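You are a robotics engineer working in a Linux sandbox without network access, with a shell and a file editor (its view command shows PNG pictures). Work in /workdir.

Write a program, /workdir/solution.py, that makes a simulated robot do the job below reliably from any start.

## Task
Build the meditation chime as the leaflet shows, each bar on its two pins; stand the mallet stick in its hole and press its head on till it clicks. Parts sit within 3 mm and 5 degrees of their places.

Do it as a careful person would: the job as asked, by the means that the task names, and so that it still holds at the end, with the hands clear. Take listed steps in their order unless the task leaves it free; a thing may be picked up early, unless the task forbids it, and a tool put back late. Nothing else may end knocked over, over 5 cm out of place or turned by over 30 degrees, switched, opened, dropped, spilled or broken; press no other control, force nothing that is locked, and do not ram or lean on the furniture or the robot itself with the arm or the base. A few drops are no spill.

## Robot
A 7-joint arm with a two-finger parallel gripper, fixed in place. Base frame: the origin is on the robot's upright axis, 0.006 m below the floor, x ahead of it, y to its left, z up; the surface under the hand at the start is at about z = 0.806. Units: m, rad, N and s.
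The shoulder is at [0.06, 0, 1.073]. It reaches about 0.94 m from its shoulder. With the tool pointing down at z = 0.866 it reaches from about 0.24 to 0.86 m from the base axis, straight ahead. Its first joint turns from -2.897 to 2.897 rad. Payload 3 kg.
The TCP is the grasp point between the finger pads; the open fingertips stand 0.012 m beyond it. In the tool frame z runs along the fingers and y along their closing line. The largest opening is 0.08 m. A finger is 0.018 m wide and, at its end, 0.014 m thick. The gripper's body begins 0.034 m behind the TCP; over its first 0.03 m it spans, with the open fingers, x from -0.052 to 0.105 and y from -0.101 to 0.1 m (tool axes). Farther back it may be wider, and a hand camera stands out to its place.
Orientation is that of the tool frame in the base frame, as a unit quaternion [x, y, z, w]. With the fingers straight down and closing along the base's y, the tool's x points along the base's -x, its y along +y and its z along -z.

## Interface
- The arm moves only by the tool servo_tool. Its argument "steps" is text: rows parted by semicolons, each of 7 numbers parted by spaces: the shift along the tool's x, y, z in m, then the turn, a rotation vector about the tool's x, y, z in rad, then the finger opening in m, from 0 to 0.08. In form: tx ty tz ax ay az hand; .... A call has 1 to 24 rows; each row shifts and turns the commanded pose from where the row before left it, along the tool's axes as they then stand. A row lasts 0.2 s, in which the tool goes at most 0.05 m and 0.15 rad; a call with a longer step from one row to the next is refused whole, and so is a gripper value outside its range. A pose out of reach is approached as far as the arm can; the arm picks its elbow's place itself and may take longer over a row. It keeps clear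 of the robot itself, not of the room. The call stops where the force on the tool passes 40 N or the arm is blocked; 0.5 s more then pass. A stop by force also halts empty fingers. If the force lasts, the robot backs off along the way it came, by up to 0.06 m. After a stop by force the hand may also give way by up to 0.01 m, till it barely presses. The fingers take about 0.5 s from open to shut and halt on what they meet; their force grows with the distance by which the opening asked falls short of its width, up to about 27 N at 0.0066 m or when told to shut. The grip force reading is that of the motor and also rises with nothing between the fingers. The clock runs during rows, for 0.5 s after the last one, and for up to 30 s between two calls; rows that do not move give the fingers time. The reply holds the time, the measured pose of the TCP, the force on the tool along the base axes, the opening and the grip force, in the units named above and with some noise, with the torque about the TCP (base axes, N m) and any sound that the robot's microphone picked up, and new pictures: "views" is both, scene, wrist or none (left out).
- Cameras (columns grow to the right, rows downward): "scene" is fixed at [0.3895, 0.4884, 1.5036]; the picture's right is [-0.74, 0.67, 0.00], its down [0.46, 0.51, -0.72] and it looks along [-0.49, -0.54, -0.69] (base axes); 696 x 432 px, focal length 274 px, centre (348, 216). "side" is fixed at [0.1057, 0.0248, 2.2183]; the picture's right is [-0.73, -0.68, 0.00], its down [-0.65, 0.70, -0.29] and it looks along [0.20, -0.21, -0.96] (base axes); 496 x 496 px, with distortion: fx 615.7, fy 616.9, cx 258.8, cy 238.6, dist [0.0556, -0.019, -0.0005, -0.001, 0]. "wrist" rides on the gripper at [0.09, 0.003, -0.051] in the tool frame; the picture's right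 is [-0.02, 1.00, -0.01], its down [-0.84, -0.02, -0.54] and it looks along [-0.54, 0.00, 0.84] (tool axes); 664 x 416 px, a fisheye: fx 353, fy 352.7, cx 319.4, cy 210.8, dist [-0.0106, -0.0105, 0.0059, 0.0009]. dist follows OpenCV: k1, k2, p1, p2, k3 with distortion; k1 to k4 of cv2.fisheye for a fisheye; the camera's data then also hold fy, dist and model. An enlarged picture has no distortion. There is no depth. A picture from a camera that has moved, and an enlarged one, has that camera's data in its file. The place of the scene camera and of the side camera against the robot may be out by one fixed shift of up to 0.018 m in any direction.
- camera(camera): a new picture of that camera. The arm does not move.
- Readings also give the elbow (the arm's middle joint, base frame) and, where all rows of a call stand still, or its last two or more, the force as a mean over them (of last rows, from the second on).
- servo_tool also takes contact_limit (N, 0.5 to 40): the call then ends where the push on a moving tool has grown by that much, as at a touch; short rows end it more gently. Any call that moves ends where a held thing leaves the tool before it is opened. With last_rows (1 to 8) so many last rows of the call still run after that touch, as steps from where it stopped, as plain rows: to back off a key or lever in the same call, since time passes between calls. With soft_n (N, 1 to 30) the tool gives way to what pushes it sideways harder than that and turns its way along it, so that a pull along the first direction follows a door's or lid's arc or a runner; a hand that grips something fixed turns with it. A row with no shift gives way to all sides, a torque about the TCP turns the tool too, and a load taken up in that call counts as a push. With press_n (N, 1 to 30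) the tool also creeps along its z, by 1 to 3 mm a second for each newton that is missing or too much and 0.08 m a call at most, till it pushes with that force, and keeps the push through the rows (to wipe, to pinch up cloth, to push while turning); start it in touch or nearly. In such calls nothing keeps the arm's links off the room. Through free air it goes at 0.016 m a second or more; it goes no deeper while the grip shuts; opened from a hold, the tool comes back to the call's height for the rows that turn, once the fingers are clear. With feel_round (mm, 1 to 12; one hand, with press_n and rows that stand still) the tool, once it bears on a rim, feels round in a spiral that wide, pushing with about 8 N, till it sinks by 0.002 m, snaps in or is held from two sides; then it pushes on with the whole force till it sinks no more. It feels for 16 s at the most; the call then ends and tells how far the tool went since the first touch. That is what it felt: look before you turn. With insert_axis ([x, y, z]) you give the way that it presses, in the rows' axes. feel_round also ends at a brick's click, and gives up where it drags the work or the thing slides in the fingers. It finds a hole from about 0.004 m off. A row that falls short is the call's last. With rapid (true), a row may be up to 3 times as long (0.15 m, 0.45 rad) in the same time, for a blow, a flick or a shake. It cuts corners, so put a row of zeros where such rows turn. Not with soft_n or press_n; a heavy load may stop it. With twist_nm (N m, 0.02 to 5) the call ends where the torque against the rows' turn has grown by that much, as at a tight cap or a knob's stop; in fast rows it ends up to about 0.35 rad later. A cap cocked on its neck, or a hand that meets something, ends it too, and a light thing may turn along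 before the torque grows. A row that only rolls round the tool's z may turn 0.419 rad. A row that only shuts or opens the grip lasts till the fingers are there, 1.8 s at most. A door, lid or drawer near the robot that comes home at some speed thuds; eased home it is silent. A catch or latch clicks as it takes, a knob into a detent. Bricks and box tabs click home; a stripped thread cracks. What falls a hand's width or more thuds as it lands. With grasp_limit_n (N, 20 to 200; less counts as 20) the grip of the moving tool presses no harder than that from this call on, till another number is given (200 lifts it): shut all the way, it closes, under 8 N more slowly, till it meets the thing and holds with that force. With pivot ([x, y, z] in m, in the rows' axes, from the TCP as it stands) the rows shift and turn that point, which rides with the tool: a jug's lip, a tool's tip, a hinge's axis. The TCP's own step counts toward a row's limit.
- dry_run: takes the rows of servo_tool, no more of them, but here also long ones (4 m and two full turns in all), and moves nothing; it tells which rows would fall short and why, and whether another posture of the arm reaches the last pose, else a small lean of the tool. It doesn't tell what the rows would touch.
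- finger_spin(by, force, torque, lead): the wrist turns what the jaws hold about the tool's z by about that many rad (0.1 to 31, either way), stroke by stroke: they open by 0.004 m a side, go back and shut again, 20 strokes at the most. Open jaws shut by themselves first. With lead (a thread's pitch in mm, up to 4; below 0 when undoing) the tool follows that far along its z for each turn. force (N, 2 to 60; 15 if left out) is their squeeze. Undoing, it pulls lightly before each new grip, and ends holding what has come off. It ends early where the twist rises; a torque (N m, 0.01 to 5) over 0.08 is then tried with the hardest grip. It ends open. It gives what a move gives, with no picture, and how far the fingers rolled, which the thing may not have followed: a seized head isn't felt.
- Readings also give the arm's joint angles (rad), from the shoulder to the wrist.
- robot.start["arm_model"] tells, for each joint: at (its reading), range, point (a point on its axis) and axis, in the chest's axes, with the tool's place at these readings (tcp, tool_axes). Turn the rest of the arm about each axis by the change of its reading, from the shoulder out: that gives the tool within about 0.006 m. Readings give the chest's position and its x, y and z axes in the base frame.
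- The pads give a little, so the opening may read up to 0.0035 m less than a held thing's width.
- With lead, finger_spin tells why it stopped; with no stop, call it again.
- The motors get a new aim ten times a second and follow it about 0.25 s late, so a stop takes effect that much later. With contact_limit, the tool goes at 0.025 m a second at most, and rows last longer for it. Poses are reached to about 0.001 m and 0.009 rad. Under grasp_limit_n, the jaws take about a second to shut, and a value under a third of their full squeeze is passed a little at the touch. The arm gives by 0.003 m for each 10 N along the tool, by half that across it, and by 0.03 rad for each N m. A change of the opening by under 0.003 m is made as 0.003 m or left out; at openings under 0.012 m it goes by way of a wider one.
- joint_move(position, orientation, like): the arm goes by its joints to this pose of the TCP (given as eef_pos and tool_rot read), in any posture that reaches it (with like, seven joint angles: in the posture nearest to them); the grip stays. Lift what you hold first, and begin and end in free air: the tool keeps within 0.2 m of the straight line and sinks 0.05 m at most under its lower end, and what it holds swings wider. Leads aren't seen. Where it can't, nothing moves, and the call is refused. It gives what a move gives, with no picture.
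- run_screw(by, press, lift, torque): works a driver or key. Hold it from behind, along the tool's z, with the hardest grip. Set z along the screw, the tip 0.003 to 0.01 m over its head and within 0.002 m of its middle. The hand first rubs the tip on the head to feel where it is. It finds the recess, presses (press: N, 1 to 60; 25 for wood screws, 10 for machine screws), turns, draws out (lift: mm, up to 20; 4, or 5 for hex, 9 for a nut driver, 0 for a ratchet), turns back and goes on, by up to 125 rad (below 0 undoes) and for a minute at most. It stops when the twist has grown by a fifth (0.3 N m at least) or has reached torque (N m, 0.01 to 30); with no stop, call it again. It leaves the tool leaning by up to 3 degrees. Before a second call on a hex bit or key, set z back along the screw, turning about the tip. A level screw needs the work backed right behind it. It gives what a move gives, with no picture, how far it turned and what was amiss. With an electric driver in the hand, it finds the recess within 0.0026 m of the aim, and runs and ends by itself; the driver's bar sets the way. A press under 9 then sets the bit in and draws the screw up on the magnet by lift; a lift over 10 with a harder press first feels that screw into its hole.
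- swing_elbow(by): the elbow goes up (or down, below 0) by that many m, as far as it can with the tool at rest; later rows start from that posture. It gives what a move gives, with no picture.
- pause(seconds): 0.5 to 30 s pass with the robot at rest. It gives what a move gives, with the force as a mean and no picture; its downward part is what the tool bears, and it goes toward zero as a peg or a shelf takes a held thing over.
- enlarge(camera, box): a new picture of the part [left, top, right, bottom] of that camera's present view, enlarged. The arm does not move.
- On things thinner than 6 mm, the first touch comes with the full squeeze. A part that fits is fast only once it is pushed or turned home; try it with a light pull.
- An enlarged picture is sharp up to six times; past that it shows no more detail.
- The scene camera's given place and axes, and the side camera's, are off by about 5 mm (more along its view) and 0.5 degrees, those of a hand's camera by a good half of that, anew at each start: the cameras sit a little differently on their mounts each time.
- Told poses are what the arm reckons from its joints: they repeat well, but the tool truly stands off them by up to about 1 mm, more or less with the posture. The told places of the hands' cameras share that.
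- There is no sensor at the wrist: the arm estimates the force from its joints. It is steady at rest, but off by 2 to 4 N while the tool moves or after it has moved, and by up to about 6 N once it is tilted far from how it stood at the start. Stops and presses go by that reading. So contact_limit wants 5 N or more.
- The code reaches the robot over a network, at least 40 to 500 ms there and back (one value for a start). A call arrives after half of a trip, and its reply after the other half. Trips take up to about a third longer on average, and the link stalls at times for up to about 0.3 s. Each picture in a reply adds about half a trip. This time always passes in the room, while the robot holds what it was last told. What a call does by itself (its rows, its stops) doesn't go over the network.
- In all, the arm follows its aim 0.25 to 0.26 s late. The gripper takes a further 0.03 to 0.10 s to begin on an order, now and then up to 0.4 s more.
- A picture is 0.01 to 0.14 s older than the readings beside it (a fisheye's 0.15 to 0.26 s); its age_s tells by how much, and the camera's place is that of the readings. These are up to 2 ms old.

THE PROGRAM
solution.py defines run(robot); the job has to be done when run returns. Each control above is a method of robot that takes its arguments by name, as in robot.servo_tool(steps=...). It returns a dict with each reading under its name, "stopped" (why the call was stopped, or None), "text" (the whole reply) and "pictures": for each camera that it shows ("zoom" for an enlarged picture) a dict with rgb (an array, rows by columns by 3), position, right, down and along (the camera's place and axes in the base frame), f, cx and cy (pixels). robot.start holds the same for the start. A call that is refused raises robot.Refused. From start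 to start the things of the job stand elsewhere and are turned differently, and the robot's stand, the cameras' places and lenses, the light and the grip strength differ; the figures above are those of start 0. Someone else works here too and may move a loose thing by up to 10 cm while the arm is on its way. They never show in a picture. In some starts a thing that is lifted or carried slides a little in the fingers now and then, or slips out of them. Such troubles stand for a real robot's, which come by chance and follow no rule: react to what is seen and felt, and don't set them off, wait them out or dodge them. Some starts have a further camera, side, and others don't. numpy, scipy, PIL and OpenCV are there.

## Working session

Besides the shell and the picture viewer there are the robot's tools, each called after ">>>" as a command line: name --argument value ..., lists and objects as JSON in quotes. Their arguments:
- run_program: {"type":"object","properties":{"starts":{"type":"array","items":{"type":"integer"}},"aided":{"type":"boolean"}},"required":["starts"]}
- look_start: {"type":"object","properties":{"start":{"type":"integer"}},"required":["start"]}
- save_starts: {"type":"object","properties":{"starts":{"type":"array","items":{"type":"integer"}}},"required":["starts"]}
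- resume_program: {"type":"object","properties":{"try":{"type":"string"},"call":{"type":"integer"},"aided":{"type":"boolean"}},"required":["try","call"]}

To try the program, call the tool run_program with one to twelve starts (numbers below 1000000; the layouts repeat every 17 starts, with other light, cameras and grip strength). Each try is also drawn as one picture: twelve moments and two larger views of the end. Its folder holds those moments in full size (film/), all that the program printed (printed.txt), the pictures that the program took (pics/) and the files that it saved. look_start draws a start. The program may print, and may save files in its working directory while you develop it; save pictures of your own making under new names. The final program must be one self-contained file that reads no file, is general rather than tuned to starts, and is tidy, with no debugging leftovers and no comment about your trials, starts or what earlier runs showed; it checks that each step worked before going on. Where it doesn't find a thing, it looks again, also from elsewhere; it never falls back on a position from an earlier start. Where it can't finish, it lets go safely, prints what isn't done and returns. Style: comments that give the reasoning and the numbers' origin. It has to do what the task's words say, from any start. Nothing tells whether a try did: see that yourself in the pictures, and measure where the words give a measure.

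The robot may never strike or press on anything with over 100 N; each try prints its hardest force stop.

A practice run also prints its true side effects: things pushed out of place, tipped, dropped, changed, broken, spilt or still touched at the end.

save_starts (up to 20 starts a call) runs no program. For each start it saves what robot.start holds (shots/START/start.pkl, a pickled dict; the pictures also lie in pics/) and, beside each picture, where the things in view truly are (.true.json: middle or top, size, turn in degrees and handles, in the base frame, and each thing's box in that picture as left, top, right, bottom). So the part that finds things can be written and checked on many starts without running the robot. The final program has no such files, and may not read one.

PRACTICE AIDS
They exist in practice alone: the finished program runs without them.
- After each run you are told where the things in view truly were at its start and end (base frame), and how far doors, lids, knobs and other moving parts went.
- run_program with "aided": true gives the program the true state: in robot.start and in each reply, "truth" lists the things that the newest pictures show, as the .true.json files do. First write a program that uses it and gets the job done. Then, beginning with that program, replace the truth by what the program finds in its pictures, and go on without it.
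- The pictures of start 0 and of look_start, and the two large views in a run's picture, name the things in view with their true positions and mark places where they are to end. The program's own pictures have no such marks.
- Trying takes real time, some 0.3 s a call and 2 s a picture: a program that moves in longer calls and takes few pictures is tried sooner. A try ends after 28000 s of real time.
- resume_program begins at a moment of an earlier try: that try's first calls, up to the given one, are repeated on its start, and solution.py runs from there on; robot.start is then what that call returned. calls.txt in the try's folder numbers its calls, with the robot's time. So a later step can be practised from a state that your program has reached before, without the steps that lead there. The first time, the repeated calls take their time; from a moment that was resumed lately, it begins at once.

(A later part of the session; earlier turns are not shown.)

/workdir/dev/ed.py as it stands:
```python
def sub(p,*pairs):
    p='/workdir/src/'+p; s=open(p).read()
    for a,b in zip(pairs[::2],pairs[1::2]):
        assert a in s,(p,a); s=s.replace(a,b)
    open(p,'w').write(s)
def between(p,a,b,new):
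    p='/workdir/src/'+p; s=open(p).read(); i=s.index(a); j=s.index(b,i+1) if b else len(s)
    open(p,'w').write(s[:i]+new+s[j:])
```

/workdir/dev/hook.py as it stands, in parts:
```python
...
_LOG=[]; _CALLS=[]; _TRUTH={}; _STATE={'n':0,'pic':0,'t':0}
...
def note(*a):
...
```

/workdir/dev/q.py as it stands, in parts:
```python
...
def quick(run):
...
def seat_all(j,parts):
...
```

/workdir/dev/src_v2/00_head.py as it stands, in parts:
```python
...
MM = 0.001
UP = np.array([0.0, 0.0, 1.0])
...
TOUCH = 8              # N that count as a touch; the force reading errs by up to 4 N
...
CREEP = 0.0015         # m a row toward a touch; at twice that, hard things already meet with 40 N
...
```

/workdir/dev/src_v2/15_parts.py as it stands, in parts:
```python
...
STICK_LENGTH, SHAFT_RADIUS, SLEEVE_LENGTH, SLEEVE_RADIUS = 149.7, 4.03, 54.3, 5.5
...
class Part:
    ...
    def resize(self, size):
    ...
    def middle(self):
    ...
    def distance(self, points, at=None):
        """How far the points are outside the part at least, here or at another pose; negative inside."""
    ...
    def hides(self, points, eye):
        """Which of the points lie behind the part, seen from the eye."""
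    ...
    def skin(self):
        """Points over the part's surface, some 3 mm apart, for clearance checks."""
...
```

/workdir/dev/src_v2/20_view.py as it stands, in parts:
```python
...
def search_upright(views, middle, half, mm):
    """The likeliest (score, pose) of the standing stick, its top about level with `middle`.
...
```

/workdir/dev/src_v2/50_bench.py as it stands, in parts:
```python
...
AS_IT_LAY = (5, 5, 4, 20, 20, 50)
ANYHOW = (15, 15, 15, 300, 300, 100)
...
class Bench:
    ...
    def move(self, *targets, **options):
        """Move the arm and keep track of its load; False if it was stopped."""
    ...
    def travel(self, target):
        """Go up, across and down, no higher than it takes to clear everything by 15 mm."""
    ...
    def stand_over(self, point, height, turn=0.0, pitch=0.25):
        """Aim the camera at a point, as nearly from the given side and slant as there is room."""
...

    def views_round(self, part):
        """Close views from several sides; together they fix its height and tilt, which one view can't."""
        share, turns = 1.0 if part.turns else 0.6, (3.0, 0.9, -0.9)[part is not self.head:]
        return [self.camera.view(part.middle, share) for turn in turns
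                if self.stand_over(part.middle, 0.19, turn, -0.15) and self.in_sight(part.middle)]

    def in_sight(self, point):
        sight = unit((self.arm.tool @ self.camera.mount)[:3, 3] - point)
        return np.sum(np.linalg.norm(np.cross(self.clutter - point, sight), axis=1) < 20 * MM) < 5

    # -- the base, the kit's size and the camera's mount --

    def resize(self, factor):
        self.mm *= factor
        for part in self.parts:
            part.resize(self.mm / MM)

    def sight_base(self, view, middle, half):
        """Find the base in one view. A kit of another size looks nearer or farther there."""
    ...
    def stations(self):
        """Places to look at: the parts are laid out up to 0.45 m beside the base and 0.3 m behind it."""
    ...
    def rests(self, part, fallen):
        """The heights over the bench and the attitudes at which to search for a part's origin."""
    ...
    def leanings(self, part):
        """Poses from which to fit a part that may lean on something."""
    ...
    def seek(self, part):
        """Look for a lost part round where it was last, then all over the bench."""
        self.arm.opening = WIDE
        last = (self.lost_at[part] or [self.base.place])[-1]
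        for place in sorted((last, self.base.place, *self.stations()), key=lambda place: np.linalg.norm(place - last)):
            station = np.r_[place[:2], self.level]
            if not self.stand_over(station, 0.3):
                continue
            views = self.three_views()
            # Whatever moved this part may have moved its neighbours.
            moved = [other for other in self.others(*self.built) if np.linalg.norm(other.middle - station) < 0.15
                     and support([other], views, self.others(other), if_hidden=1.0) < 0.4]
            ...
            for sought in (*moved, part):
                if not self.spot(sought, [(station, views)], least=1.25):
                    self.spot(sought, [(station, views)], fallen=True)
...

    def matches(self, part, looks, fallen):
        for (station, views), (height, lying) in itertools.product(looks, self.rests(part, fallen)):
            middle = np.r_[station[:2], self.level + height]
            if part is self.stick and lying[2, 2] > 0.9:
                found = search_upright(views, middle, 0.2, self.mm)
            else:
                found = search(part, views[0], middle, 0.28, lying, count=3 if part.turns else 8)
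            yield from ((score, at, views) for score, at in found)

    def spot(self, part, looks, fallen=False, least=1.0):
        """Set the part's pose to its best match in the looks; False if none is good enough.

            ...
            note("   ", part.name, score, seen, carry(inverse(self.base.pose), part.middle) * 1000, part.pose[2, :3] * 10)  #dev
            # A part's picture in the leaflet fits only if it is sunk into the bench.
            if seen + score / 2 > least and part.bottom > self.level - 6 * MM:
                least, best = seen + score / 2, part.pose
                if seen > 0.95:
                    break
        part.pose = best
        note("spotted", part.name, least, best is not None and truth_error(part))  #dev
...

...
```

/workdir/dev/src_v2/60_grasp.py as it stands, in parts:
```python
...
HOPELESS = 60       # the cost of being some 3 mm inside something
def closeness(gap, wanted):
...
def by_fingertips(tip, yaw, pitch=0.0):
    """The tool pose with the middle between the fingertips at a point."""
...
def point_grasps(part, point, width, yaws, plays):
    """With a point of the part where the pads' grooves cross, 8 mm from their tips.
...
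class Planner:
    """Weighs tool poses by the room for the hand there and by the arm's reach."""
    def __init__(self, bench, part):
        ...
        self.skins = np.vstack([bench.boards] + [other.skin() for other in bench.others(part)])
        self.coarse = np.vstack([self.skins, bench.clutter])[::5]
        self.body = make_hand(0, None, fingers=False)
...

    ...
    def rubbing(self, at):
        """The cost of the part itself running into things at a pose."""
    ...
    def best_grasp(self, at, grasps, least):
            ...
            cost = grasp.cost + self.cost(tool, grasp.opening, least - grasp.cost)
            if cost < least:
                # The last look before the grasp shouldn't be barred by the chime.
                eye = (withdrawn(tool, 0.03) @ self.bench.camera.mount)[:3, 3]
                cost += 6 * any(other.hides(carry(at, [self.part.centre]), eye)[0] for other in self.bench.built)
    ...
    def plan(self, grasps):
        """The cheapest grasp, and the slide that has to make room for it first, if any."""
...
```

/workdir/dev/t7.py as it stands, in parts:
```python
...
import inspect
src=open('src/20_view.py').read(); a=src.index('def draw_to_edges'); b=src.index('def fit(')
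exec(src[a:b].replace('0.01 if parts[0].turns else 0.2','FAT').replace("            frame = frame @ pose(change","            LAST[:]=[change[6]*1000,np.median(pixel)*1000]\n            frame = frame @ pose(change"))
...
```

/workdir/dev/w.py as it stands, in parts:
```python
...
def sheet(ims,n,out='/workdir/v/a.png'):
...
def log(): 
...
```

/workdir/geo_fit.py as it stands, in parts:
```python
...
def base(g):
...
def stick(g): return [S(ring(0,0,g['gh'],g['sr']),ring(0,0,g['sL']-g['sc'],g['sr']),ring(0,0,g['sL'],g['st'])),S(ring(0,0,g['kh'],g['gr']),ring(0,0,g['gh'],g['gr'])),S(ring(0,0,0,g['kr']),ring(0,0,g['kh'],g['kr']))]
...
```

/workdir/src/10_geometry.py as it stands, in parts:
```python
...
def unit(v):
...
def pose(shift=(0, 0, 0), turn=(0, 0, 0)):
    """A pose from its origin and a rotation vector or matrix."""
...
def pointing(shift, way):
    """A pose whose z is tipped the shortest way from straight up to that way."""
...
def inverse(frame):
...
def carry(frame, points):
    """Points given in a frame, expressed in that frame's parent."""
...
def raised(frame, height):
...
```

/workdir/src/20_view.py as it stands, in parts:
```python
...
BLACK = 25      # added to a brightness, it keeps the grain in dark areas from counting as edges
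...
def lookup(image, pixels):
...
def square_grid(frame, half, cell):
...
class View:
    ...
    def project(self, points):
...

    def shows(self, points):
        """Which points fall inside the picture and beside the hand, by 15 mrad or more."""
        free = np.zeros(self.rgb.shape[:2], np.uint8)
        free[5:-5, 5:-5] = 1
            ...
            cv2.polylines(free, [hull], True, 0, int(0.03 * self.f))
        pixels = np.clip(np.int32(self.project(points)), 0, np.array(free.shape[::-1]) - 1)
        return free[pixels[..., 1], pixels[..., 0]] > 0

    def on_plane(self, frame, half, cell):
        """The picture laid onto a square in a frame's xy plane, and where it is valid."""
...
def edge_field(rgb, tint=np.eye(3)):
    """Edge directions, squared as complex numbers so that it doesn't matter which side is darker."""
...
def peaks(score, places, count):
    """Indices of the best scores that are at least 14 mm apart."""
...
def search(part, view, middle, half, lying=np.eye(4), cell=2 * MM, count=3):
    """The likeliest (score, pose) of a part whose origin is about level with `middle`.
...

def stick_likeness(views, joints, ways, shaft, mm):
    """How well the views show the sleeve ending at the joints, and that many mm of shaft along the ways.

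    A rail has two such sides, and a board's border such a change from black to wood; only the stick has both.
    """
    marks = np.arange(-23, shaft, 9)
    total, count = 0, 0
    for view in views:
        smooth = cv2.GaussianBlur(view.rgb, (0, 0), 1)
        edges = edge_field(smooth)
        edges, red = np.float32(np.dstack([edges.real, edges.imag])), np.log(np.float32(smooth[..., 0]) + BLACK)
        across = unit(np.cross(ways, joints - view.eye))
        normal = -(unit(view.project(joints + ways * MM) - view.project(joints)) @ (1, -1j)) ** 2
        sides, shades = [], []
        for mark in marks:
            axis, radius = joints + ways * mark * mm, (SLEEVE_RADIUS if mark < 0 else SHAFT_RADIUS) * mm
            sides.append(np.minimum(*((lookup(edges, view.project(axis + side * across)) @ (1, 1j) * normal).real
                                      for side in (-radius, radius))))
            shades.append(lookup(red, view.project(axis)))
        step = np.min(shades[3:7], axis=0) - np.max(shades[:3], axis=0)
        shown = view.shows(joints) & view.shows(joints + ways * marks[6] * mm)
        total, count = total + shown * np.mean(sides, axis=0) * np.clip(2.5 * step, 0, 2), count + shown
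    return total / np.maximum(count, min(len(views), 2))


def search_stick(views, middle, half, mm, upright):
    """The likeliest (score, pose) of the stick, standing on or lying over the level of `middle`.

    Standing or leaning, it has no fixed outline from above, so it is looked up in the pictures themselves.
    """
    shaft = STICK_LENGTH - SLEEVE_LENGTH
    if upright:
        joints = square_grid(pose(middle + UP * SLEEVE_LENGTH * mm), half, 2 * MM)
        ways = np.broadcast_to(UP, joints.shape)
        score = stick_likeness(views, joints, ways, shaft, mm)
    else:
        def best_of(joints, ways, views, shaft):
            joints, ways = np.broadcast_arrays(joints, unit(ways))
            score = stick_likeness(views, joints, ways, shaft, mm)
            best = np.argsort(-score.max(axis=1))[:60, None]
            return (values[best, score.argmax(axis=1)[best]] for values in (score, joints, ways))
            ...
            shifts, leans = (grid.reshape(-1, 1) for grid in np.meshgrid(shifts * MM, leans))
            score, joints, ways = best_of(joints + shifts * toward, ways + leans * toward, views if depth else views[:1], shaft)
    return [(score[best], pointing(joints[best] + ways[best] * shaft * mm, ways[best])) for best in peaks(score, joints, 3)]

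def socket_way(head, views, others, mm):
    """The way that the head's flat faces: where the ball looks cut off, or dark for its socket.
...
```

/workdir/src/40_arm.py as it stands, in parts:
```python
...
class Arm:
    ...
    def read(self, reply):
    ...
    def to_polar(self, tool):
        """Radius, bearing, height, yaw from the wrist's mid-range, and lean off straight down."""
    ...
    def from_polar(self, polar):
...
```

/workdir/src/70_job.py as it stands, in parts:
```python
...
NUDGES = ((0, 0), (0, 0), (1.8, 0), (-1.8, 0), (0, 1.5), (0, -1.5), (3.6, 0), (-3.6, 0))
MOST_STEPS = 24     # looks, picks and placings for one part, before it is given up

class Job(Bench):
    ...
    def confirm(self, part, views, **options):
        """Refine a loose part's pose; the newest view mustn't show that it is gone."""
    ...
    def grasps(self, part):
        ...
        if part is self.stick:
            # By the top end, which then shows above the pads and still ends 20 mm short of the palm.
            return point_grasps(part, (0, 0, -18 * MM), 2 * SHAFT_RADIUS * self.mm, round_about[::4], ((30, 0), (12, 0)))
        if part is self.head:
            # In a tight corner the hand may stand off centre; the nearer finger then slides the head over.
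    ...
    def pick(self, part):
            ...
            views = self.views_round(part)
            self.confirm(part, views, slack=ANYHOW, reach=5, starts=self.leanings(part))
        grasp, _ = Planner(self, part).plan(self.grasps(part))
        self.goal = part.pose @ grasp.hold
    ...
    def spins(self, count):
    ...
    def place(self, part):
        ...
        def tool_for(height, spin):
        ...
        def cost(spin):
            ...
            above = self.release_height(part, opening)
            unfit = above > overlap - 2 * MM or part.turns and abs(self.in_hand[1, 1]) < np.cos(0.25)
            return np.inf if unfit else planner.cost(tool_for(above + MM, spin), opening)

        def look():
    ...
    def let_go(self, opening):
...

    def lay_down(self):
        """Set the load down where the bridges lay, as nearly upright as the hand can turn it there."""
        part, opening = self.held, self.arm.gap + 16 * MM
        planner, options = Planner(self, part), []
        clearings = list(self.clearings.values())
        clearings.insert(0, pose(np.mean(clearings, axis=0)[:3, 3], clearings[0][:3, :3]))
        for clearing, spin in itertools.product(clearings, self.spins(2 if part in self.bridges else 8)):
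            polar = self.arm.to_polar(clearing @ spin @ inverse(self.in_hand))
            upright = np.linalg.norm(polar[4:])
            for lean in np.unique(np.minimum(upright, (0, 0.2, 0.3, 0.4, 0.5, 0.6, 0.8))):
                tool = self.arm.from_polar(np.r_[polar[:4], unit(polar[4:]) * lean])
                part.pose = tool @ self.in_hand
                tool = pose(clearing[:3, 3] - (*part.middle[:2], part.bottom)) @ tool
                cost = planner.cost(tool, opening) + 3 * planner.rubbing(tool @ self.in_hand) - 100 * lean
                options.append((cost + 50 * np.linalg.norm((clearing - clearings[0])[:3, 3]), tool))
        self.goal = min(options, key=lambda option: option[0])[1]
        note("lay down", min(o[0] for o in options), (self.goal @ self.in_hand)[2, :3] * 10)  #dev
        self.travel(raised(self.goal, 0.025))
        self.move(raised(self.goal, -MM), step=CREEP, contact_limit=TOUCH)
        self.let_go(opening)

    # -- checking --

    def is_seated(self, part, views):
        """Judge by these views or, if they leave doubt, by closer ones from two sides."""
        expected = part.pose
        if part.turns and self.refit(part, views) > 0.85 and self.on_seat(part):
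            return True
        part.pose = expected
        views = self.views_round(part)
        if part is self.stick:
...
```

```bash
cd /workdir && cat > /tmp/t4.py <<'E'
exec(open('/workdir/dev/q.py').read())
ims=[]
for run,ns in (('016_start7',(113,)),('016_start8',(101,107)),('017_start9',(87,104))):
    j,view=quick(run)
    for n in ns:
        V=[view(n+k) for k in range(3)]; e=V[0].eye; a=V[0].pose[:3,2]; mid=e+a*(j.level+.006-e[2])/a[2]
        F=search_stick(V,mid,0.28,j.mm,0); im=V[0].rgb[...,::-1].copy()
        for k,(s,P) in enumerate(F):
            a,b,c=np.int32(V[0].project(carry(P,np.outer((0,-95,-150),UP)*j.mm)))
            cv2.line(im,tuple(a),tuple(b),(0,255,0),1); cv2.line(im,tuple(b),tuple(c),(255,0,255),1); cv2.putText(im,'%.2f'%s,tuple(a),0,.5,(0,0,255),1)
        ims.append(cv2.resize(im,(500,500),interpolation=cv2.INTER_AREA))
sheet(ims,3)
E
python3 /tmp/t4.py
```

```text
(no output)
```

View /workdir/v/a.png

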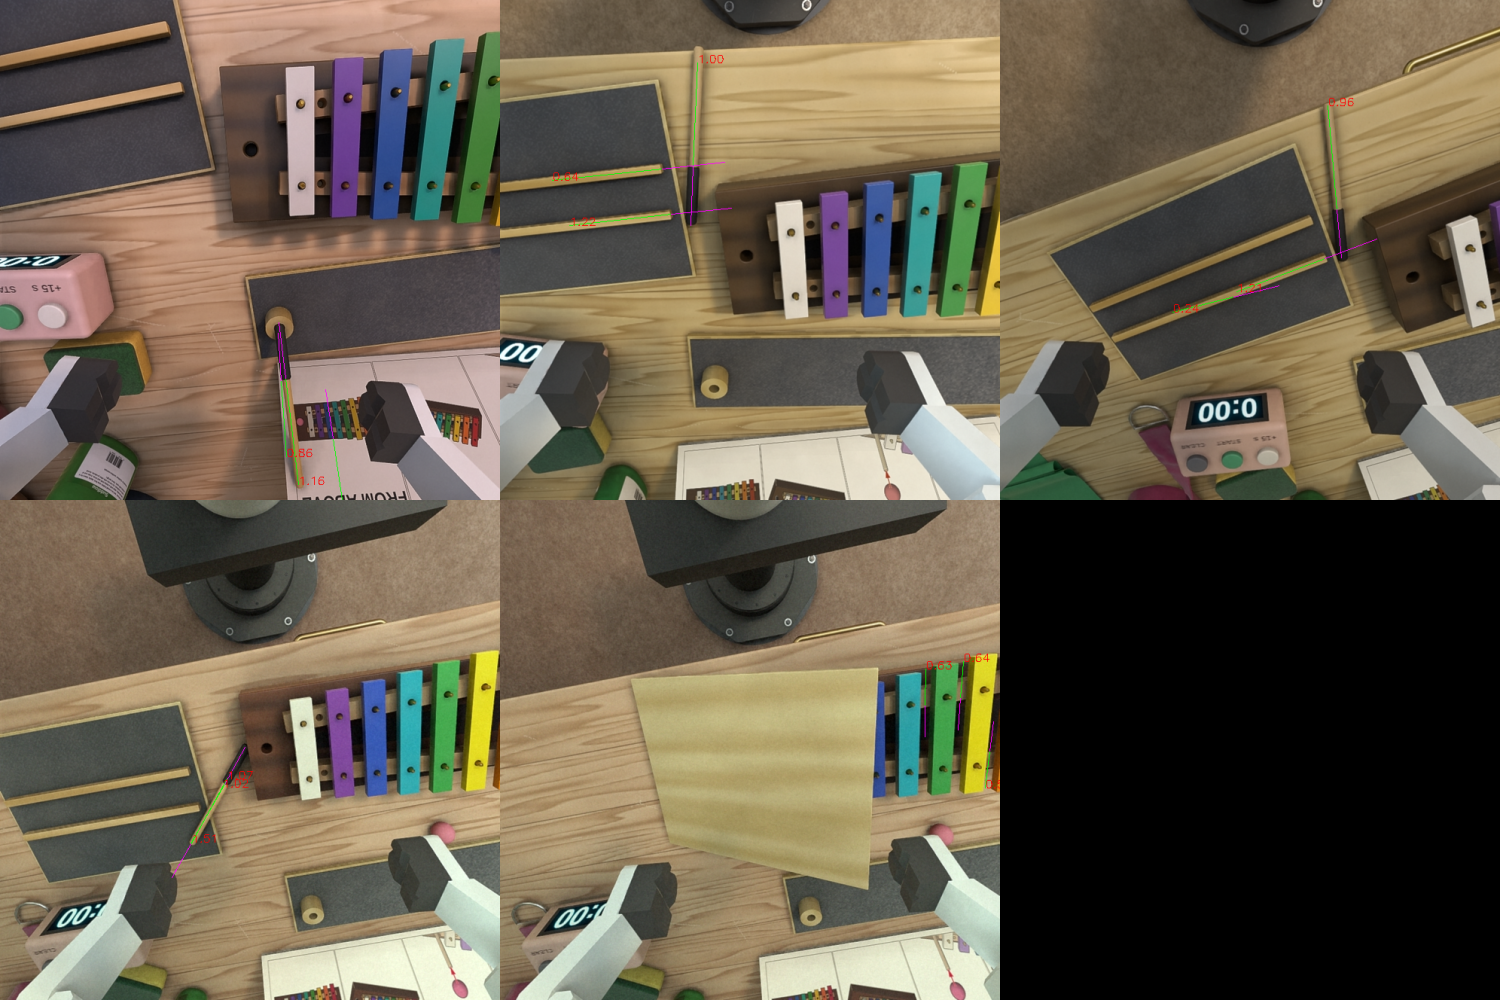

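```bash
cd /workdir && cat > /tmp/e.py <<'E'
exec(open('/workdir/dev/ed.py').read())
sub('20_view.py','''    marks = np.arange(-23, shaft, 9)
''','''    # The rest of the sleeve may be hidden in its holder.
    marks = np.arange(-31.5, shaft, 9)
''','''        step = np.min(shades[3:7], axis=0) - np.max(shades[:3], axis=0)
        shown = view.shows(joints) & view.shows(joints + ways * marks[6] * mm)
        total, count = total + shown * np.mean(sides, axis=0) * np.clip(2.5 * step, 0, 2), count + shown
''','''        step = np.min(shades[4:], axis=0) - np.max(shades[:4], axis=0)
        outline = np.sqrt(np.mean(sides[4:], axis=0).clip(0) * np.mean(sides[:4], axis=0).clip(0))
        shown = view.shows(joints) & view.shows(axis)
        total, count = total + shown * outline * np.clip(4 * step, 0, 2), count + shown
''','''joints + shifts * toward, ways + leans * toward, views if depth else views[:1], shaft)''','''joints + shifts * toward, ways + leans * toward, *((views, shaft) if depth else (views[:1], 60)))''')
E
python3 /tmp/e.py; python3 /tmp/t3.py; cat > /tmp/t5.py <<'E'
exec(open('/workdir/dev/q.py').read())
for run in sys.argv[1:]:
    j,view=quick(run); o=[]
    for n,st in zip(range(8,23,3),j.stations()):
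        V=[view(n+k) for k in range(3)]
        o+=[(s,np.linalg.norm(P[:3,3]-j.stick.place)*1000) for s,P in search_stick(V,st+UP*.006,.2,j.mm,1)]
    print(run,'true',' '.join('%.2f'%s for s,d in o if d<12),'false',' '.join('%.2f@%.0f'%x for x in sorted(x for x in o if x[1]>=12)[-2:]))
E
export OMP_NUM_THREADS=1; python3 /tmp/t5.py 012_start0 012_start1 014_start11 014_start5 015_start3 015_start6 & python3 /tmp/t5.py 016_start{7,8,10} 017_start{2,9,12,14}; wait
```

```text
016_start7 106 1 0.5s 0.81    2 mm tilt   0/0 | 0.07  131 mm tilt   0/0 | 0.03   88 mm tilt   0/0
016_start7 106 0 1.4s 0.19  222 mm tilt 105/0 | 0.18  103 mm tilt 165/0 | 0.16   89 mm tilt 160/0
016_start7 113 1 0.4s 0.52   23 mm tilt   0/56 | 0.07  292 mm tilt   0/56 | 0.06  298 mm tilt   0/56
016_start7 113 0 1.4s 1.19    6 mm tilt  58/56 | 0.91   27 mm tilt  98/56 | 0.39  311 mm tilt  40/56
016_start7 120 1 0.5s 0.04  485 mm tilt   0/56 | 0.02  477 mm tilt   0/56 | 0.02  438 mm tilt   0/56
016_start7 120 0 1.5s 0.20  304 mm tilt  82/56 | 0.20  132 mm tilt  86/56 | 0.18  304 mm tilt 107/56
016_start7 126 1 0.4s 0.02  430 mm tilt   0/56 | 0.01  420 mm tilt   0/56 | 0.01  408 mm tilt   0/56
016_start7 126 0 1.3s 0.27  255 mm tilt  51/56 | 0.22  250 mm tilt  52/56 | 0.22  309 mm tilt  82/56
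016_start8 101 1 0.4s 0.01   92 mm tilt   0/91 | 0.01  161 mm tilt   0/91 | 0.01   99 mm tilt   0/91
016_start8 101 0 1.5s 1.13   18 mm tilt 120/91 | 0.66   11 mm tilt  86/91 | 0.44  253 mm tilt 116/91
016_start8 107 1 0.5s 0.01  221 mm tilt   0/91 | 0.01  205 mm tilt   0/91 | 0.01  125 mm tilt   0/91
016_start8 107 0 1.4s 1.09    2 mm tilt  87/91 | 0.30   27 mm tilt  77/91 | 0.26   47 mm tilt  93/91
016_start8 114 1 0.4s 0.01  140 mm tilt   0/91 | 0.01  124 mm tilt   0/91 | 0.01  165 mm tilt   0/91
016_start8 114 0 1.4s 0.16  270 mm tilt 134/91 | 0.13  232 mm tilt 108/91 | 0.12  200 mm tilt 113/91
016_start8 119 1 0.4s 0.07  186 mm tilt   0/91 | 0.06  163 mm tilt   0/91 | 0.05  217 mm tilt   0/91
016_start8 119 0 1.4s 0.49  161 mm tilt 155/91 | 0.49  258 mm tilt 115/91 | 0.46  134 mm tilt  68/91
017_start9 87 1 0.4s 0.17   79 mm tilt   0/86 | 0.04  228 mm tilt   0/86 | 0.03  122 mm tilt   0/86
017_start9 87 0 1.4s 1.55    1 mm tilt  89/86 | 0.59  217 mm tilt  54/86 | 0.56  284 mm tilt 138/86
017_start9 104 1 0.4s 0.02  246 mm tilt   0/91 | 0.01  170 mm tilt   0/91 | 0.01  169 mm tilt   0/91
017_start9 104 0 1.4s 0.55  302 mm tilt 138/91 | 0.52  233 mm tilt  54/91 | 0.52  269 mm tilt 148/91
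017_start9 115 1 0.4s 0.06  318 mm tilt   0/91 | 0.04  193 mm tilt   0/91 | 0.03  292 mm tilt   0/91
017_start9 115 0 1.4s 0.48  335 mm tilt  21/91 | 0.33  335 mm tilt  31/91 | 0.30  335 mm tilt  37/91
017_start9 121 1 0.4s 0.05  343 mm tilt   0/91 | 0.04  596 mm tilt   0/91 | 0.02  618 mm tilt   0/91
017_start9 121 0 1.3s 0.24  338 mm tilt  24/91 | 0.23  292 mm tilt 117/91 | 0.20  333 mm tilt  24/91
016_start7 true 0.85 0.84 false 0.06@274 0.09@154
016_start8 true 1.00 false 0.11@683 0.13@170
016_start10 true 0.74 0.17 false 0.07@167 0.08@584
017_start2 true 0.56 0.32 false 0.11@393 0.16@394
017_start9 true 0.63 0.53 false 0.04@540 0.05@322
017_start12 true 0.67 false 0.09@676 0.09@715
017_start14 true 0.34 0.64 false 0.05@236 0.08@18
012_start0 true 0.79 false 0.06@114 0.06@427
012_start1 true 0.84 false 0.05@408 0.09@175
014_start11 true 0.54 1.14 false 0.10@174 0.15@187
014_start5 true 0.83 0.42 0.03 false 0.08@666 0.09@121
015_start3 true 0.82 0.52 false 0.05@22 0.10@172
015_start6 true 1.03 0.52 false 0.11@288 0.13@275
```

```bash
cd /workdir && cat > /tmp/e.py <<'E'
exec(open('/workdir/dev/ed.py').read())
between('20_view.py','def stick_likeness','def socket_way','''def stick_likeness(views, joints, ways, shaft, mm):
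    """How well the views show the sleeve ending at the joints, and that many mm of shaft along the ways.

    A rail has two such sides, and a board's border such a change from black to wood; only the stick has both.
    """
    # The rest of the sleeve may be hidden in the holder.
    marks = np.arange(-31.5, shaft, 9)
    total, count = 0, 0
    for view in views:
        smooth = cv2.GaussianBlur(view.rgb, (0, 0), 1)
        edges = edge_field(smooth)
        edges, red = np.float32(np.dstack([edges.real, edges.imag])), np.log(np.float32(smooth[..., 0]) + BLACK)
        across = unit(np.cross(ways, joints - view.eye))
        normal = -(unit(view.project(joints + ways * MM) - view.project(joints)) @ (1, -1j)) ** 2
        samples = []
        for mark in marks:
            axis, radius = joints + ways * mark * mm, (SLEEVE_RADIUS if mark < 0 else SHAFT_RADIUS) * mm
            sides = [(lookup(edges, view.project(axis + side * across)) @ (1, 1j) * normal).real
                     for side in (-radius, radius)]
            samples.append((np.minimum(*sides).clip(0), lookup(red, view.project(axis)), view.shows(axis)))
        sides, shades, shown = map(np.array, zip(*samples))
        wood, black = shown & (marks > 0)[:, None, None], shown & (marks < 0)[:, None, None]
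        outline = np.sqrt(np.prod([sides.sum(0, where=part) / part.sum(0).clip(4) for part in (wood, black)], axis=0))
        step = shades.min(0, where=wood, initial=9) - shades.max(0, where=black, initial=0)
        two_toned = step.clip(0) / (shades.max(0, where=shown, initial=0) - shades.min(0) + 0.15).clip(0.15)
        total, count = total + 2.5 * outline * two_toned * shown.mean(0), count + shown.mean(0)
    return total / np.maximum(count, len(views) / 2)


def search_stick(views, middle, half, mm, upright):
    """The likeliest (score, pose) of the stick, standing on or lying over the level of `middle`.

    Standing or leaning, it has no fixed outline from above, so it is looked up in the pictures themselves.
    """
    shaft = STICK_LENGTH - SLEEVE_LENGTH

    def best_of(joints, ways, views, length):
        joints, ways = np.broadcast_arrays(joints, unit(ways))
        lowest = joints[..., 2] + np.minimum(ways[..., 2] * shaft, -ways[..., 2] * SLEEVE_LENGTH) * mm
        score = stick_likeness(views, joints, ways, length, mm) * (lowest > middle[2] - 12 * MM)
        rows = np.argsort(-score.max(axis=1))[:60, None]
        return (values[rows, score.argmax(axis=1)[rows]] for values in (score, joints, ways))

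    if upright:
        joints = square_grid(pose(middle + UP * SLEEVE_LENGTH * mm), half, 2 * MM)
        score, joints, ways = best_of(joints, UP, views, shaft)
    else:
        # It is first tried level, from the sharpest changes in one view; then swung aside, then along the sight.
        rgb, valid, places = views[0].on_plane(pose(middle), half, 2 * MM)
        change = valid * cv2.morphologyEx(np.log(np.float32(rgb[..., 0]) + BLACK), cv2.MORPH_GRADIENT, np.ones((3, 3)))
        ways = Rotation.from_rotvec(np.outer(np.arange(63) * 0.1, UP)).apply((1, 0, 0))
        _, joints, ways = best_of(places[change > np.percentile(change, 88)][:, None], ways, views[:1], 35)
        sight = unit(views[0].eye - joints)
        aside = unit(np.cross(sight, ways))
        shifts, leans = np.mgrid[-1.4:1.4:5j, -0.085:0.085:15j].reshape(2, -1, 1)
        _, joints, ways = best_of(joints + shifts * MM * aside, ways + leans * aside, views[:1], 60)
        sight = unit(views[0].eye - joints)
        shifts, leans = np.mgrid[-15:120:28j, -1.1:1.1:33j].reshape(2, -1, 1)
        score, joints, ways = best_of(joints + shifts * MM * sight, ways + np.tan(leans) * sight, views, shaft)
    return [(score[best], pointing(joints[best] + ways[best] * shaft * mm, ways[best]))
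            for best in peaks(score, joints, 3)]


''')
sub('20_view.py','''    def shows(self, points):
        """Which points fall inside the picture and beside the hand, by 15 mrad or more."""
        free = np.zeros''','''    @functools.cached_property
    def free(self):
        """The pixels that are inside the picture and beside the hand, by 15 mrad or more."""
        free = np.zeros''','''        pixels = np.clip(np.int32(self.project(points)), 0, np.array(free.shape[::-1]) - 1)
        return free[pixels[..., 1], pixels[..., 0]] > 0
''','''        return free > 0

    def shows(self, points):
        pixels = np.clip(np.int32(self.project(points)), 0, np.array(self.free.shape[::-1]) - 1)
        return self.free[pixels[..., 1], pixels[..., 0]]
''')
E
python3 /tmp/e.py; export OMP_NUM_THREADS=1; python3 /tmp/t3.py | grep -v " 1 0\.[0-9]s 0\.0" & python3 /tmp/t5.py 012_start0 012_start1 014_start11 014_start5 015_start3 015_start6  016_start{7,8,10} 017_start{2,9,12,14} > /tmp/b.log; wait; cat /tmp/b.log
```

```text
016_start7 106 1 0.5s 0.80    2 mm tilt   0/0 | 0.10  133 mm tilt   0/0 | 0.09  151 mm tilt   0/0
016_start7 106 0 1.7s 0.42  228 mm tilt 115/0 | 0.37  235 mm tilt  54/0 | 0.25  352 mm tilt  81/0
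016_start7 113 1 0.5s 0.41   21 mm tilt   0/56 | 0.17   83 mm tilt   0/56 | 0.09   94 mm tilt   0/56
016_start7 113 0 1.7s 1.12    6 mm tilt  59/56 | 0.73   27 mm tilt 100/56 | 0.30   46 mm tilt 107/56
016_start7 120 0 1.8s 0.26  330 mm tilt  87/56 | 0.23  367 mm tilt  90/56 | 0.21  135 mm tilt  94/56
016_start7 126 0 1.8s 0.24  137 mm tilt  98/56 | 0.21  364 mm tilt  88/56 | 0.17  367 mm tilt  88/56
016_start8 101 0 1.8s 0.91    2 mm tilt  91/91 | 0.29   28 mm tilt  61/91 | 0.25  221 mm tilt 104/91
016_start8 107 0 1.6s 0.98    2 mm tilt  87/91 | 0.38   22 mm tilt  78/91 | 0.23   99 mm tilt  86/91
016_start8 114 0 1.8s 0.14  299 mm tilt  84/91 | 0.11  302 mm tilt  90/91 | 0.11  316 mm tilt  93/91
016_start8 119 0 2.0s 0.48  270 mm tilt 115/91 | 0.26  152 mm tilt  54/91 | 0.25  154 mm tilt  54/91
017_start9 87 1 0.6s 0.17   86 mm tilt   0/86 | 0.04  228 mm tilt   0/86 | 0.03   78 mm tilt   0/86
017_start9 87 0 2.1s 1.41    1 mm tilt  89/86 | 0.33  220 mm tilt  76/86 | 0.28  283 mm tilt 138/86
017_start9 104 0 1.7s 0.31  236 mm tilt  76/91 | 0.25  289 mm tilt 125/91 | 0.24  302 mm tilt 136/91
017_start9 115 0 1.7s 0.27  305 mm tilt  77/91 | 0.25  337 mm tilt  79/91 | 0.24  353 mm tilt  94/91
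017_start9 121 0 1.8s 0.21  251 mm tilt  89/91 | 0.19  268 mm tilt  67/91 | 0.16  335 mm tilt  95/91
012_start0 true 0.67 0.16 false 0.04@208 0.04@565
012_start1 true 0.82 0.81 false 0.09@164 0.12@166
014_start11 true 0.73 0.71 false 0.08@163 0.09@186
014_start5 true 0.79 0.29 false 0.07@200 0.08@667
015_start3 true 0.70 0.48 false 0.11@170 0.14@161
015_start6 true 0.78 0.43 false 0.08@288 0.09@147
016_start7 true 0.85 0.67 0.66 false 0.07@298 0.11@155
016_start8 true 0.77 false 0.10@167 0.12@170
016_start10 true 0.76 0.18 false 0.11@193 0.12@193
017_start2 true 0.59 0.34 false 0.10@394 0.13@122
017_start9 true 0.59 0.56 false 0.06@295 0.06@176
017_start12 true 0.46 0.63 false 0.10@139 0.10@139
017_start14 true 0.36 0.47 false 0.07@236 0.08@218
```

```bash
cd /workdir && cat > /tmp/e.py <<'E'
exec(open('/workdir/dev/ed.py').read())
sub('20_view.py','''    return [(score[best], pointing(joints[best] + ways[best] * shaft * mm, ways[best]))
            for best in peaks(score, joints, 3)]
''','''    # The more poses are tried, the better the best look-alike.
    least = 0.25 if upright else 0.5
    return [(score[best] / least / 2, pointing(joints[best] + ways[best] * shaft * mm, ways[best]))
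            for best in peaks(score, joints, 3) if score[best] > least]
''')
between('50_bench.py','    def views_round','    # -- the base, the kit','''    def views_round(self, part):
        """Close views from two sides, which fix its height and tilt as one can't; the head's socket wants three."""
        share = 1.0 if part.turns else 0.6 if part is self.head else 0.75
        turns = (3.0, 0.9, -0.9, 0, 2.0) if part is self.head else (0.9, -0.9, 0, 2.0, 3.0)
        views = (self.camera.view(part.middle, share) for turn in turns
                 if self.stand_over(part.middle, 0.19, turn, -0.15) and self.in_sight(part))
        return list(itertools.islice(views, 2 + (part is self.head)))

    def in_sight(self, part):
        eye = (self.arm.tool @ self.camera.mount)[:3, 3]
        sight, clutter = unit(eye - part.middle), self.clutter - part.middle
        barring = (np.linalg.norm(np.cross(clutter, sight), axis=1) < 20 * MM) & (clutter @ sight > 0)
        return barring.sum() < 5 and not self.base.hides(part.middle[None], eye)[0]

''')
sub('50_bench.py','''        for (station, views), (height, lying) in itertools.product(looks, self.rests(part, fallen)):
            middle = np.r_[station[:2], self.level + height]
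            if part is self.stick and lying[2, 2] > 0.9:
                found = search_upright(views, middle, 0.2, self.mm)
            else:
                found = search(part, views[0], middle, 0.28, lying, count=3 if part.turns else 8)
            yield from ((score, at, views) for score, at in found)
''','''        for station, views in looks:
            if part is self.stick:
                found = [search_stick(views, station + UP * 6 * MM, 0.24, self.mm, upright) for upright in {True, not fallen}]
            else:
                found = [search(part, views[0], station + UP * height, 0.28, lying, count=3 if part.turns else 8)
                         for height, lying in self.rests(part, fallen)]
            yield from ((score, at, views) for score, at in itertools.chain(*found))
''','''            # A part's picture in the leaflet fits only if it is sunk into the bench.
            if seen + score / 2 > least and part.bottom > self.level - 6 * MM:
                least, best = seen + score / 2, part.pose
                if seen > 0.95:
                    break
''','''            # A match counts for less each time that a closer look doesn't bear it out.
            seen -= 0.1 * sum(np.linalg.norm(place - part.middle) < 15 * MM for place in self.lost_at[part][1:])
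            # A part's picture in the leaflet fits only if it is sunk into the bench.
            if seen + score / 2 > least and part.bottom > self.level - 6 * MM:
                least, best = seen + score / 2, part.pose
                if seen > 0.95:
                    break
''','''                if not self.spot(sought, [(station, views)], least=1.25):''','''                if sought is self.stick or not self.spot(sought, [(station, views)], least=1.25):''')
sub('60_grasp.py','''        self.coarse = np.vstack''','''        self.own_skin = carry(inverse(part.pose), part.skin())
        self.coarse = np.vstack''','''            if cost < least:
                # The last look''','''            if cost < least:
                cost += closeness(self.body.distance(self.own_skin, grasp.hold).min() / MM, 3)
                # The last look''')
sub('70_job.py','''            # By the top end, which then shows above the pads and still ends 20 mm short of the palm.
            return point_grasps(part, (0, 0, -18 * MM), 2 * SHAFT_RADIUS * self.mm, round_about[::4], ((30, 0), (12, 0)))
''','''            # Best by the top end, which then shows above the pads and still ends 20 mm short of the palm.
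            # Taken too far out of line it has to be laid down again, and then any angle will do.
            return sorted((grasp._replace(cost=min(grasp.cost, 30 * MOST_LEAN + 5) + down / 10)
                           for down, radius in ((18, SHAFT_RADIUS), (45, SHAFT_RADIUS), (75, SHAFT_RADIUS), (120, SLEEVE_RADIUS))
                           for grasp in point_grasps(part, -UP * down * MM, 2 * radius * self.mm, round_about[::4], ((30, 0), (12, 0)))),
                          key=lambda grasp: grasp.cost)
''','''MOST_STEPS = 24 ''','''MOST_LEAN = 1.15    # rad; leaning farther, the wrist's joints come near their ends
MOST_STEPS = 24 ''','''            unfit = above > overlap - 2 * MM or part.turns and abs(self.in_hand[1, 1]) < np.cos(0.25)
            return np.inf if unfit else planner.cost(tool_for(above + MM, spin), opening)
''','''            askew = -self.in_hand[2, 2] < np.cos(MOST_LEAN) or part.turns and abs(self.in_hand[1, 1]) < np.cos(0.25)
            return np.inf if askew or above > overlap - 2 * MM else planner.cost(tool_for(above + MM, spin), opening)
''','''            self.confirm(part, views, slack=ANYHOW, reach=5, starts=self.leanings(part))
''','''            self.confirm(part, views, slack=ANYHOW if self.lost_at[part] else AS_IT_LAY, reach=5, starts=self.leanings(part))
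''')
between('70_job.py','    def lay_down','    # -- checking','''    def lay_down(self):
        """Set the load down where the bridges lay, as nearly upright as the hand can turn it there.

        A stick that can't be stood is laid level instead, turned so that it is easily taken again.
        """
        part, opening = self.held, self.arm.gap + 16 * MM
        planner, least = Planner(self, part), np.inf
        clearings = list(self.clearings.values())
        clearings.insert(0, pose(np.mean(clearings, axis=0)[:3, 3], clearings[0][:3, :3]))
        for clearing, spin in itertools.product(clearings, self.spins(2 if part in self.bridges else 12)):
            polar = self.arm.to_polar(clearing @ spin @ inverse(self.in_hand))
            upright = np.linalg.norm(polar[4:])
            leans = np.unique(np.minimum(upright, (0, 0.2, 0.3, 0.4, 0.5, 0.6, 0.8)))
            for lean in [upright - np.pi / 2 * (upright > 0.8)] if part is self.stick else leans:
                tool = self.arm.from_polar(np.r_[polar[:4], unit(polar[4:]) * lean])
                part.pose = tool @ self.in_hand
                tool = pose(clearing[:3, 3] - (*part.middle[:2], part.bottom)) @ tool
                part.pose = tool @ self.in_hand
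                cost = planner.cost(tool, opening) + 3 * planner.rubbing(part.pose) - 100 * lean
                cost += 50 * np.linalg.norm((clearing - clearings[0])[:3, 3])
                if part is self.stick and cost < least:
                    cost += planner.best_grasp(part.pose, self.grasps(part), min(least - cost, HOPELESS))[0]
                if cost < least - 0.01:
                    least, self.goal = cost, tool
        note("lay down", least, (self.goal @ self.in_hand)[2, :3] * 10)  #dev
        self.travel(raised(self.goal, 0.025))
        self.move(raised(self.goal, -MM), step=CREEP, contact_limit=TOUCH)
        self.let_go(opening)

''')
E
python3 /tmp/e.py; cat > /tmp/t6.py <<'E'
exec(open('/workdir/dev/q.py').read())
for run,ns in (('016_start7',(113,120)),('016_start8',(101,107,119)),('017_start9',(87,))):
    j,view=quick(run); seat_all(j,j.bridges+j.bars)
    for n in ns:
        V=[view(n+k) for k in range(3)]; e=V[0].eye; a=V[0].pose[:3,2]; mid=e+a*(j.level-e[2])/a[2]
        _STATE['truth_all']=V[0].truth; j.stick.pose=None; print('--',run,n); t=time.time()
        if j.spot(j.stick,[(mid,V)],True):
            j.arm.aim=V[0].tool; g,_=Planner(j,j.stick).plan(j.grasps(j.stick))
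            j.held=j.stick; j.in_hand=inverse(by_fingertips((0,0,-.075),0,1.57)); j.arm.gap=.007; j.travel=j.move=j.let_go=lambda *a,**k:0; t=time.time(); j.lay_down(); j.stick.pose=j.goal@j.in_hand; j.held=None; print(time.time()-t); Planner(j,j.stick).plan(j.grasps(j.stick))
        log()
for run in '012_start0 012_start1 014_start11 014_start5 015_start3 015_start6 016_start7 016_start8 016_start10 017_start2 017_start9 017_start12 017_start14'.split():
    j,view=quick(run); o=run
    for b in j.bridges:
        g,_=Planner(j,b).plan(j.grasps(b)); o+=' | '+' '.join(_LOG[-1].split()[4:10]); seat_all(j,[b])
    seat_all(j,j.bars); j.held=j.stick; j.in_hand=inverse(by_fingertips((0,0,-.075),0,1.57)); j.arm.gap=.007; j.travel=j.move=j.let_go=lambda *a,**k:0; j.lay_down(); j.stick.pose=j.goal@j.in_hand; j.held=None; Planner(j,j.stick).plan(j.grasps(j.stick))
    print(o,'| lay',_LOG[-2].split()[5],' '.join(_LOG[-1].split()[4:9])); _LOG.clear()
E
python3 /tmp/t6.py
```

```text
-- 016_start7 113
11.132471084594727
    stick 1.03 0.97 [118.8 232.4 36.8] [-8.2 -0.2 5.7]
spotted stick 1.49 truth err [-1.1 0.9 6.4]
plan 29.99 29.03 [-2.6 -0.1 -71.9] [36.9 0.8 -43.8] 146.33 37.96
lay down 41.56 [10.0 -0.0 -0.0]
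plan 41.40 41.30 [9.9 -0.0 -19.7] [-52.1 0.0 23.8] -65.21 37.96
-- 016_start7 120
spotted stick 1.00 False
-- 016_start8 101
6.81737756729126
    stick 0.96 0.96 [180.2 -100.7 -32.1] [8.5 5.3 -0.1]
spotted stick 1.44 truth err [-1.3 0.1 0.5]
plan 33.08 23.33 [8.9 5.5 -15.0] [-31.4 -19.4 -43.8] 138.41 38.11
lay down 36.61 [10.0 -0.0 -0.0]
plan 36.17 35.33 [9.9 -0.0 -16.2] [-51.1 0.0 -26.0] -137.65 38.11
-- 016_start8 107
6.7728376388549805
    stick 0.98 0.85 [180.3 -101.1 -30.2] [8.2 5.7 0.4]
    stick 0.59 0.81 [180.4 -101.6 -28.9] [8.4 5.4 0.5]
spotted stick 1.34 truth err [-1.5 -0.2 2.4]
plan 32.17 23.33 [4.1 2.9 -14.9] [-30.3 -21.2 -43.8] 138.73 38.11
lay down 36.61 [10.0 -0.0 -0.0]
plan 36.17 35.33 [9.9 -0.0 -16.2] [-51.1 0.0 -26.0] -137.65 38.11
-- 016_start8 119
spotted stick 1.00 False
-- 017_start9 87
7.195809364318848
    stick 1.40 0.99 [207.0 62.3 -26.7] [-7.5 6.6 0.6]
spotted stick 1.69 truth err [1.3 -1.3 -1.2]
plan 77.83 41.30 [-3.0 2.6 -17.7] [42.8 -37.9 -4.1] -67.19 19.80
lay down 32.25 [10.0 -0.0 -0.0]
plan 32.15 30.13 [10.4 -0.0 -15.5] [-44.9 0.0 -35.6] 139.48 19.80
012_start0 | 2.48 1.71 [-0.0 0.0 -2.5] [0.0 | 10.66 9.91 [-32.8 -0.0 -2.5] [-0.0 | lay 31.03 30.94 29.33 [10.4 -0.0 -15.5]
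012_start1 | 3.02 3.00 [0.0 -0.0 -3.8] [-0.0 | 12.28 8.50 [-0.0 0.5 -1.1] [-0.0 | lay 33.87 31.99 26.33 [9.8 -0.0 -15.2]
014_start11 | 3.27 3.00 [0.0 -0.0 -3.1] [-0.0 | 17.94 8.50 [0.0 0.7 -0.5] [-0.0 | lay 41.61 41.41 41.30 [8.2 -0.0 -18.5]
014_start5 | 1.78 1.71 [0.0 -0.0 -3.2] [-0.0 | 22.88 8.50 [0.0 0.6 -0.5] [-0.0 | lay 42.02 41.62 41.30 [8.2 0.0 -18.5]
015_start3 | 2.44 1.71 [-0.0 0.0 -2.6] [0.0 | 29.10 16.74 [-33.0 0.6 0.3] [-0.0 | lay 42.30 41.76 41.30 [7.6 0.0 -18.1]
015_start6 | 9.80 8.50 [-0.0 0.6 -0.4] [0.0 | 38.28 29.64 [-68.3 0.6 0.9] [8.6 | lay 49.26 41.80 41.30 [8.4 -0.0 -18.5]
016_start7 | 13.54 9.79 [0.0 0.7 -0.7] [0.0 | 31.49 8.50 [0.0 0.7 -0.3] [0.0 | lay 41.64 41.42 41.30 [7.5 -0.0 -18.1]
016_start8 | 1.87 1.71 [0.0 -0.0 -3.1] [-0.0 | 11.66 1.71 [0.0 -0.0 -3.1] [-0.0 | lay 36.61 35.90 35.33 [9.9 -0.0 -16.2]
016_start10 | 2.03 1.71 [0.0 -0.0 -3.0] [-0.0 | 18.04 8.50 [0.0 0.6 -0.1] [-0.0 | lay 41.55 41.38 41.30 [8.9 0.0 -18.9]
017_start2 | 5.80 1.71 [0.0 -0.0 -2.9] [-0.0 | 31.09 8.50 [-0.0 -0.6 -0.3] [0.0 | lay 38.31 33.66 33.13 [10.2 -0.0 -15.8]
017_start9 | 5.30 4.80 [-0.0 0.0 -2.5] [0.0 | 17.04 16.72 [-32.9 0.7 0.0] [0.0 | lay 32.28 32.17 30.13 [10.4 -0.0 -15.5]
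017_start12 | 11.69 3.00 [-0.0 0.0 -2.5] [0.0 | 20.95 8.50 [0.0 0.6 0.3] [0.0 | lay 42.53 41.30 41.30 [9.6 0.0 -19.3]
017_start14 | 22.17 8.50 [0.0 -0.7 -0.3] [-0.0 | 1.95 1.71 [0.0 -0.0 -2.4] [-0.0 | lay 45.49 41.86 41.03 [10.2 -0.0 -73.2]
```

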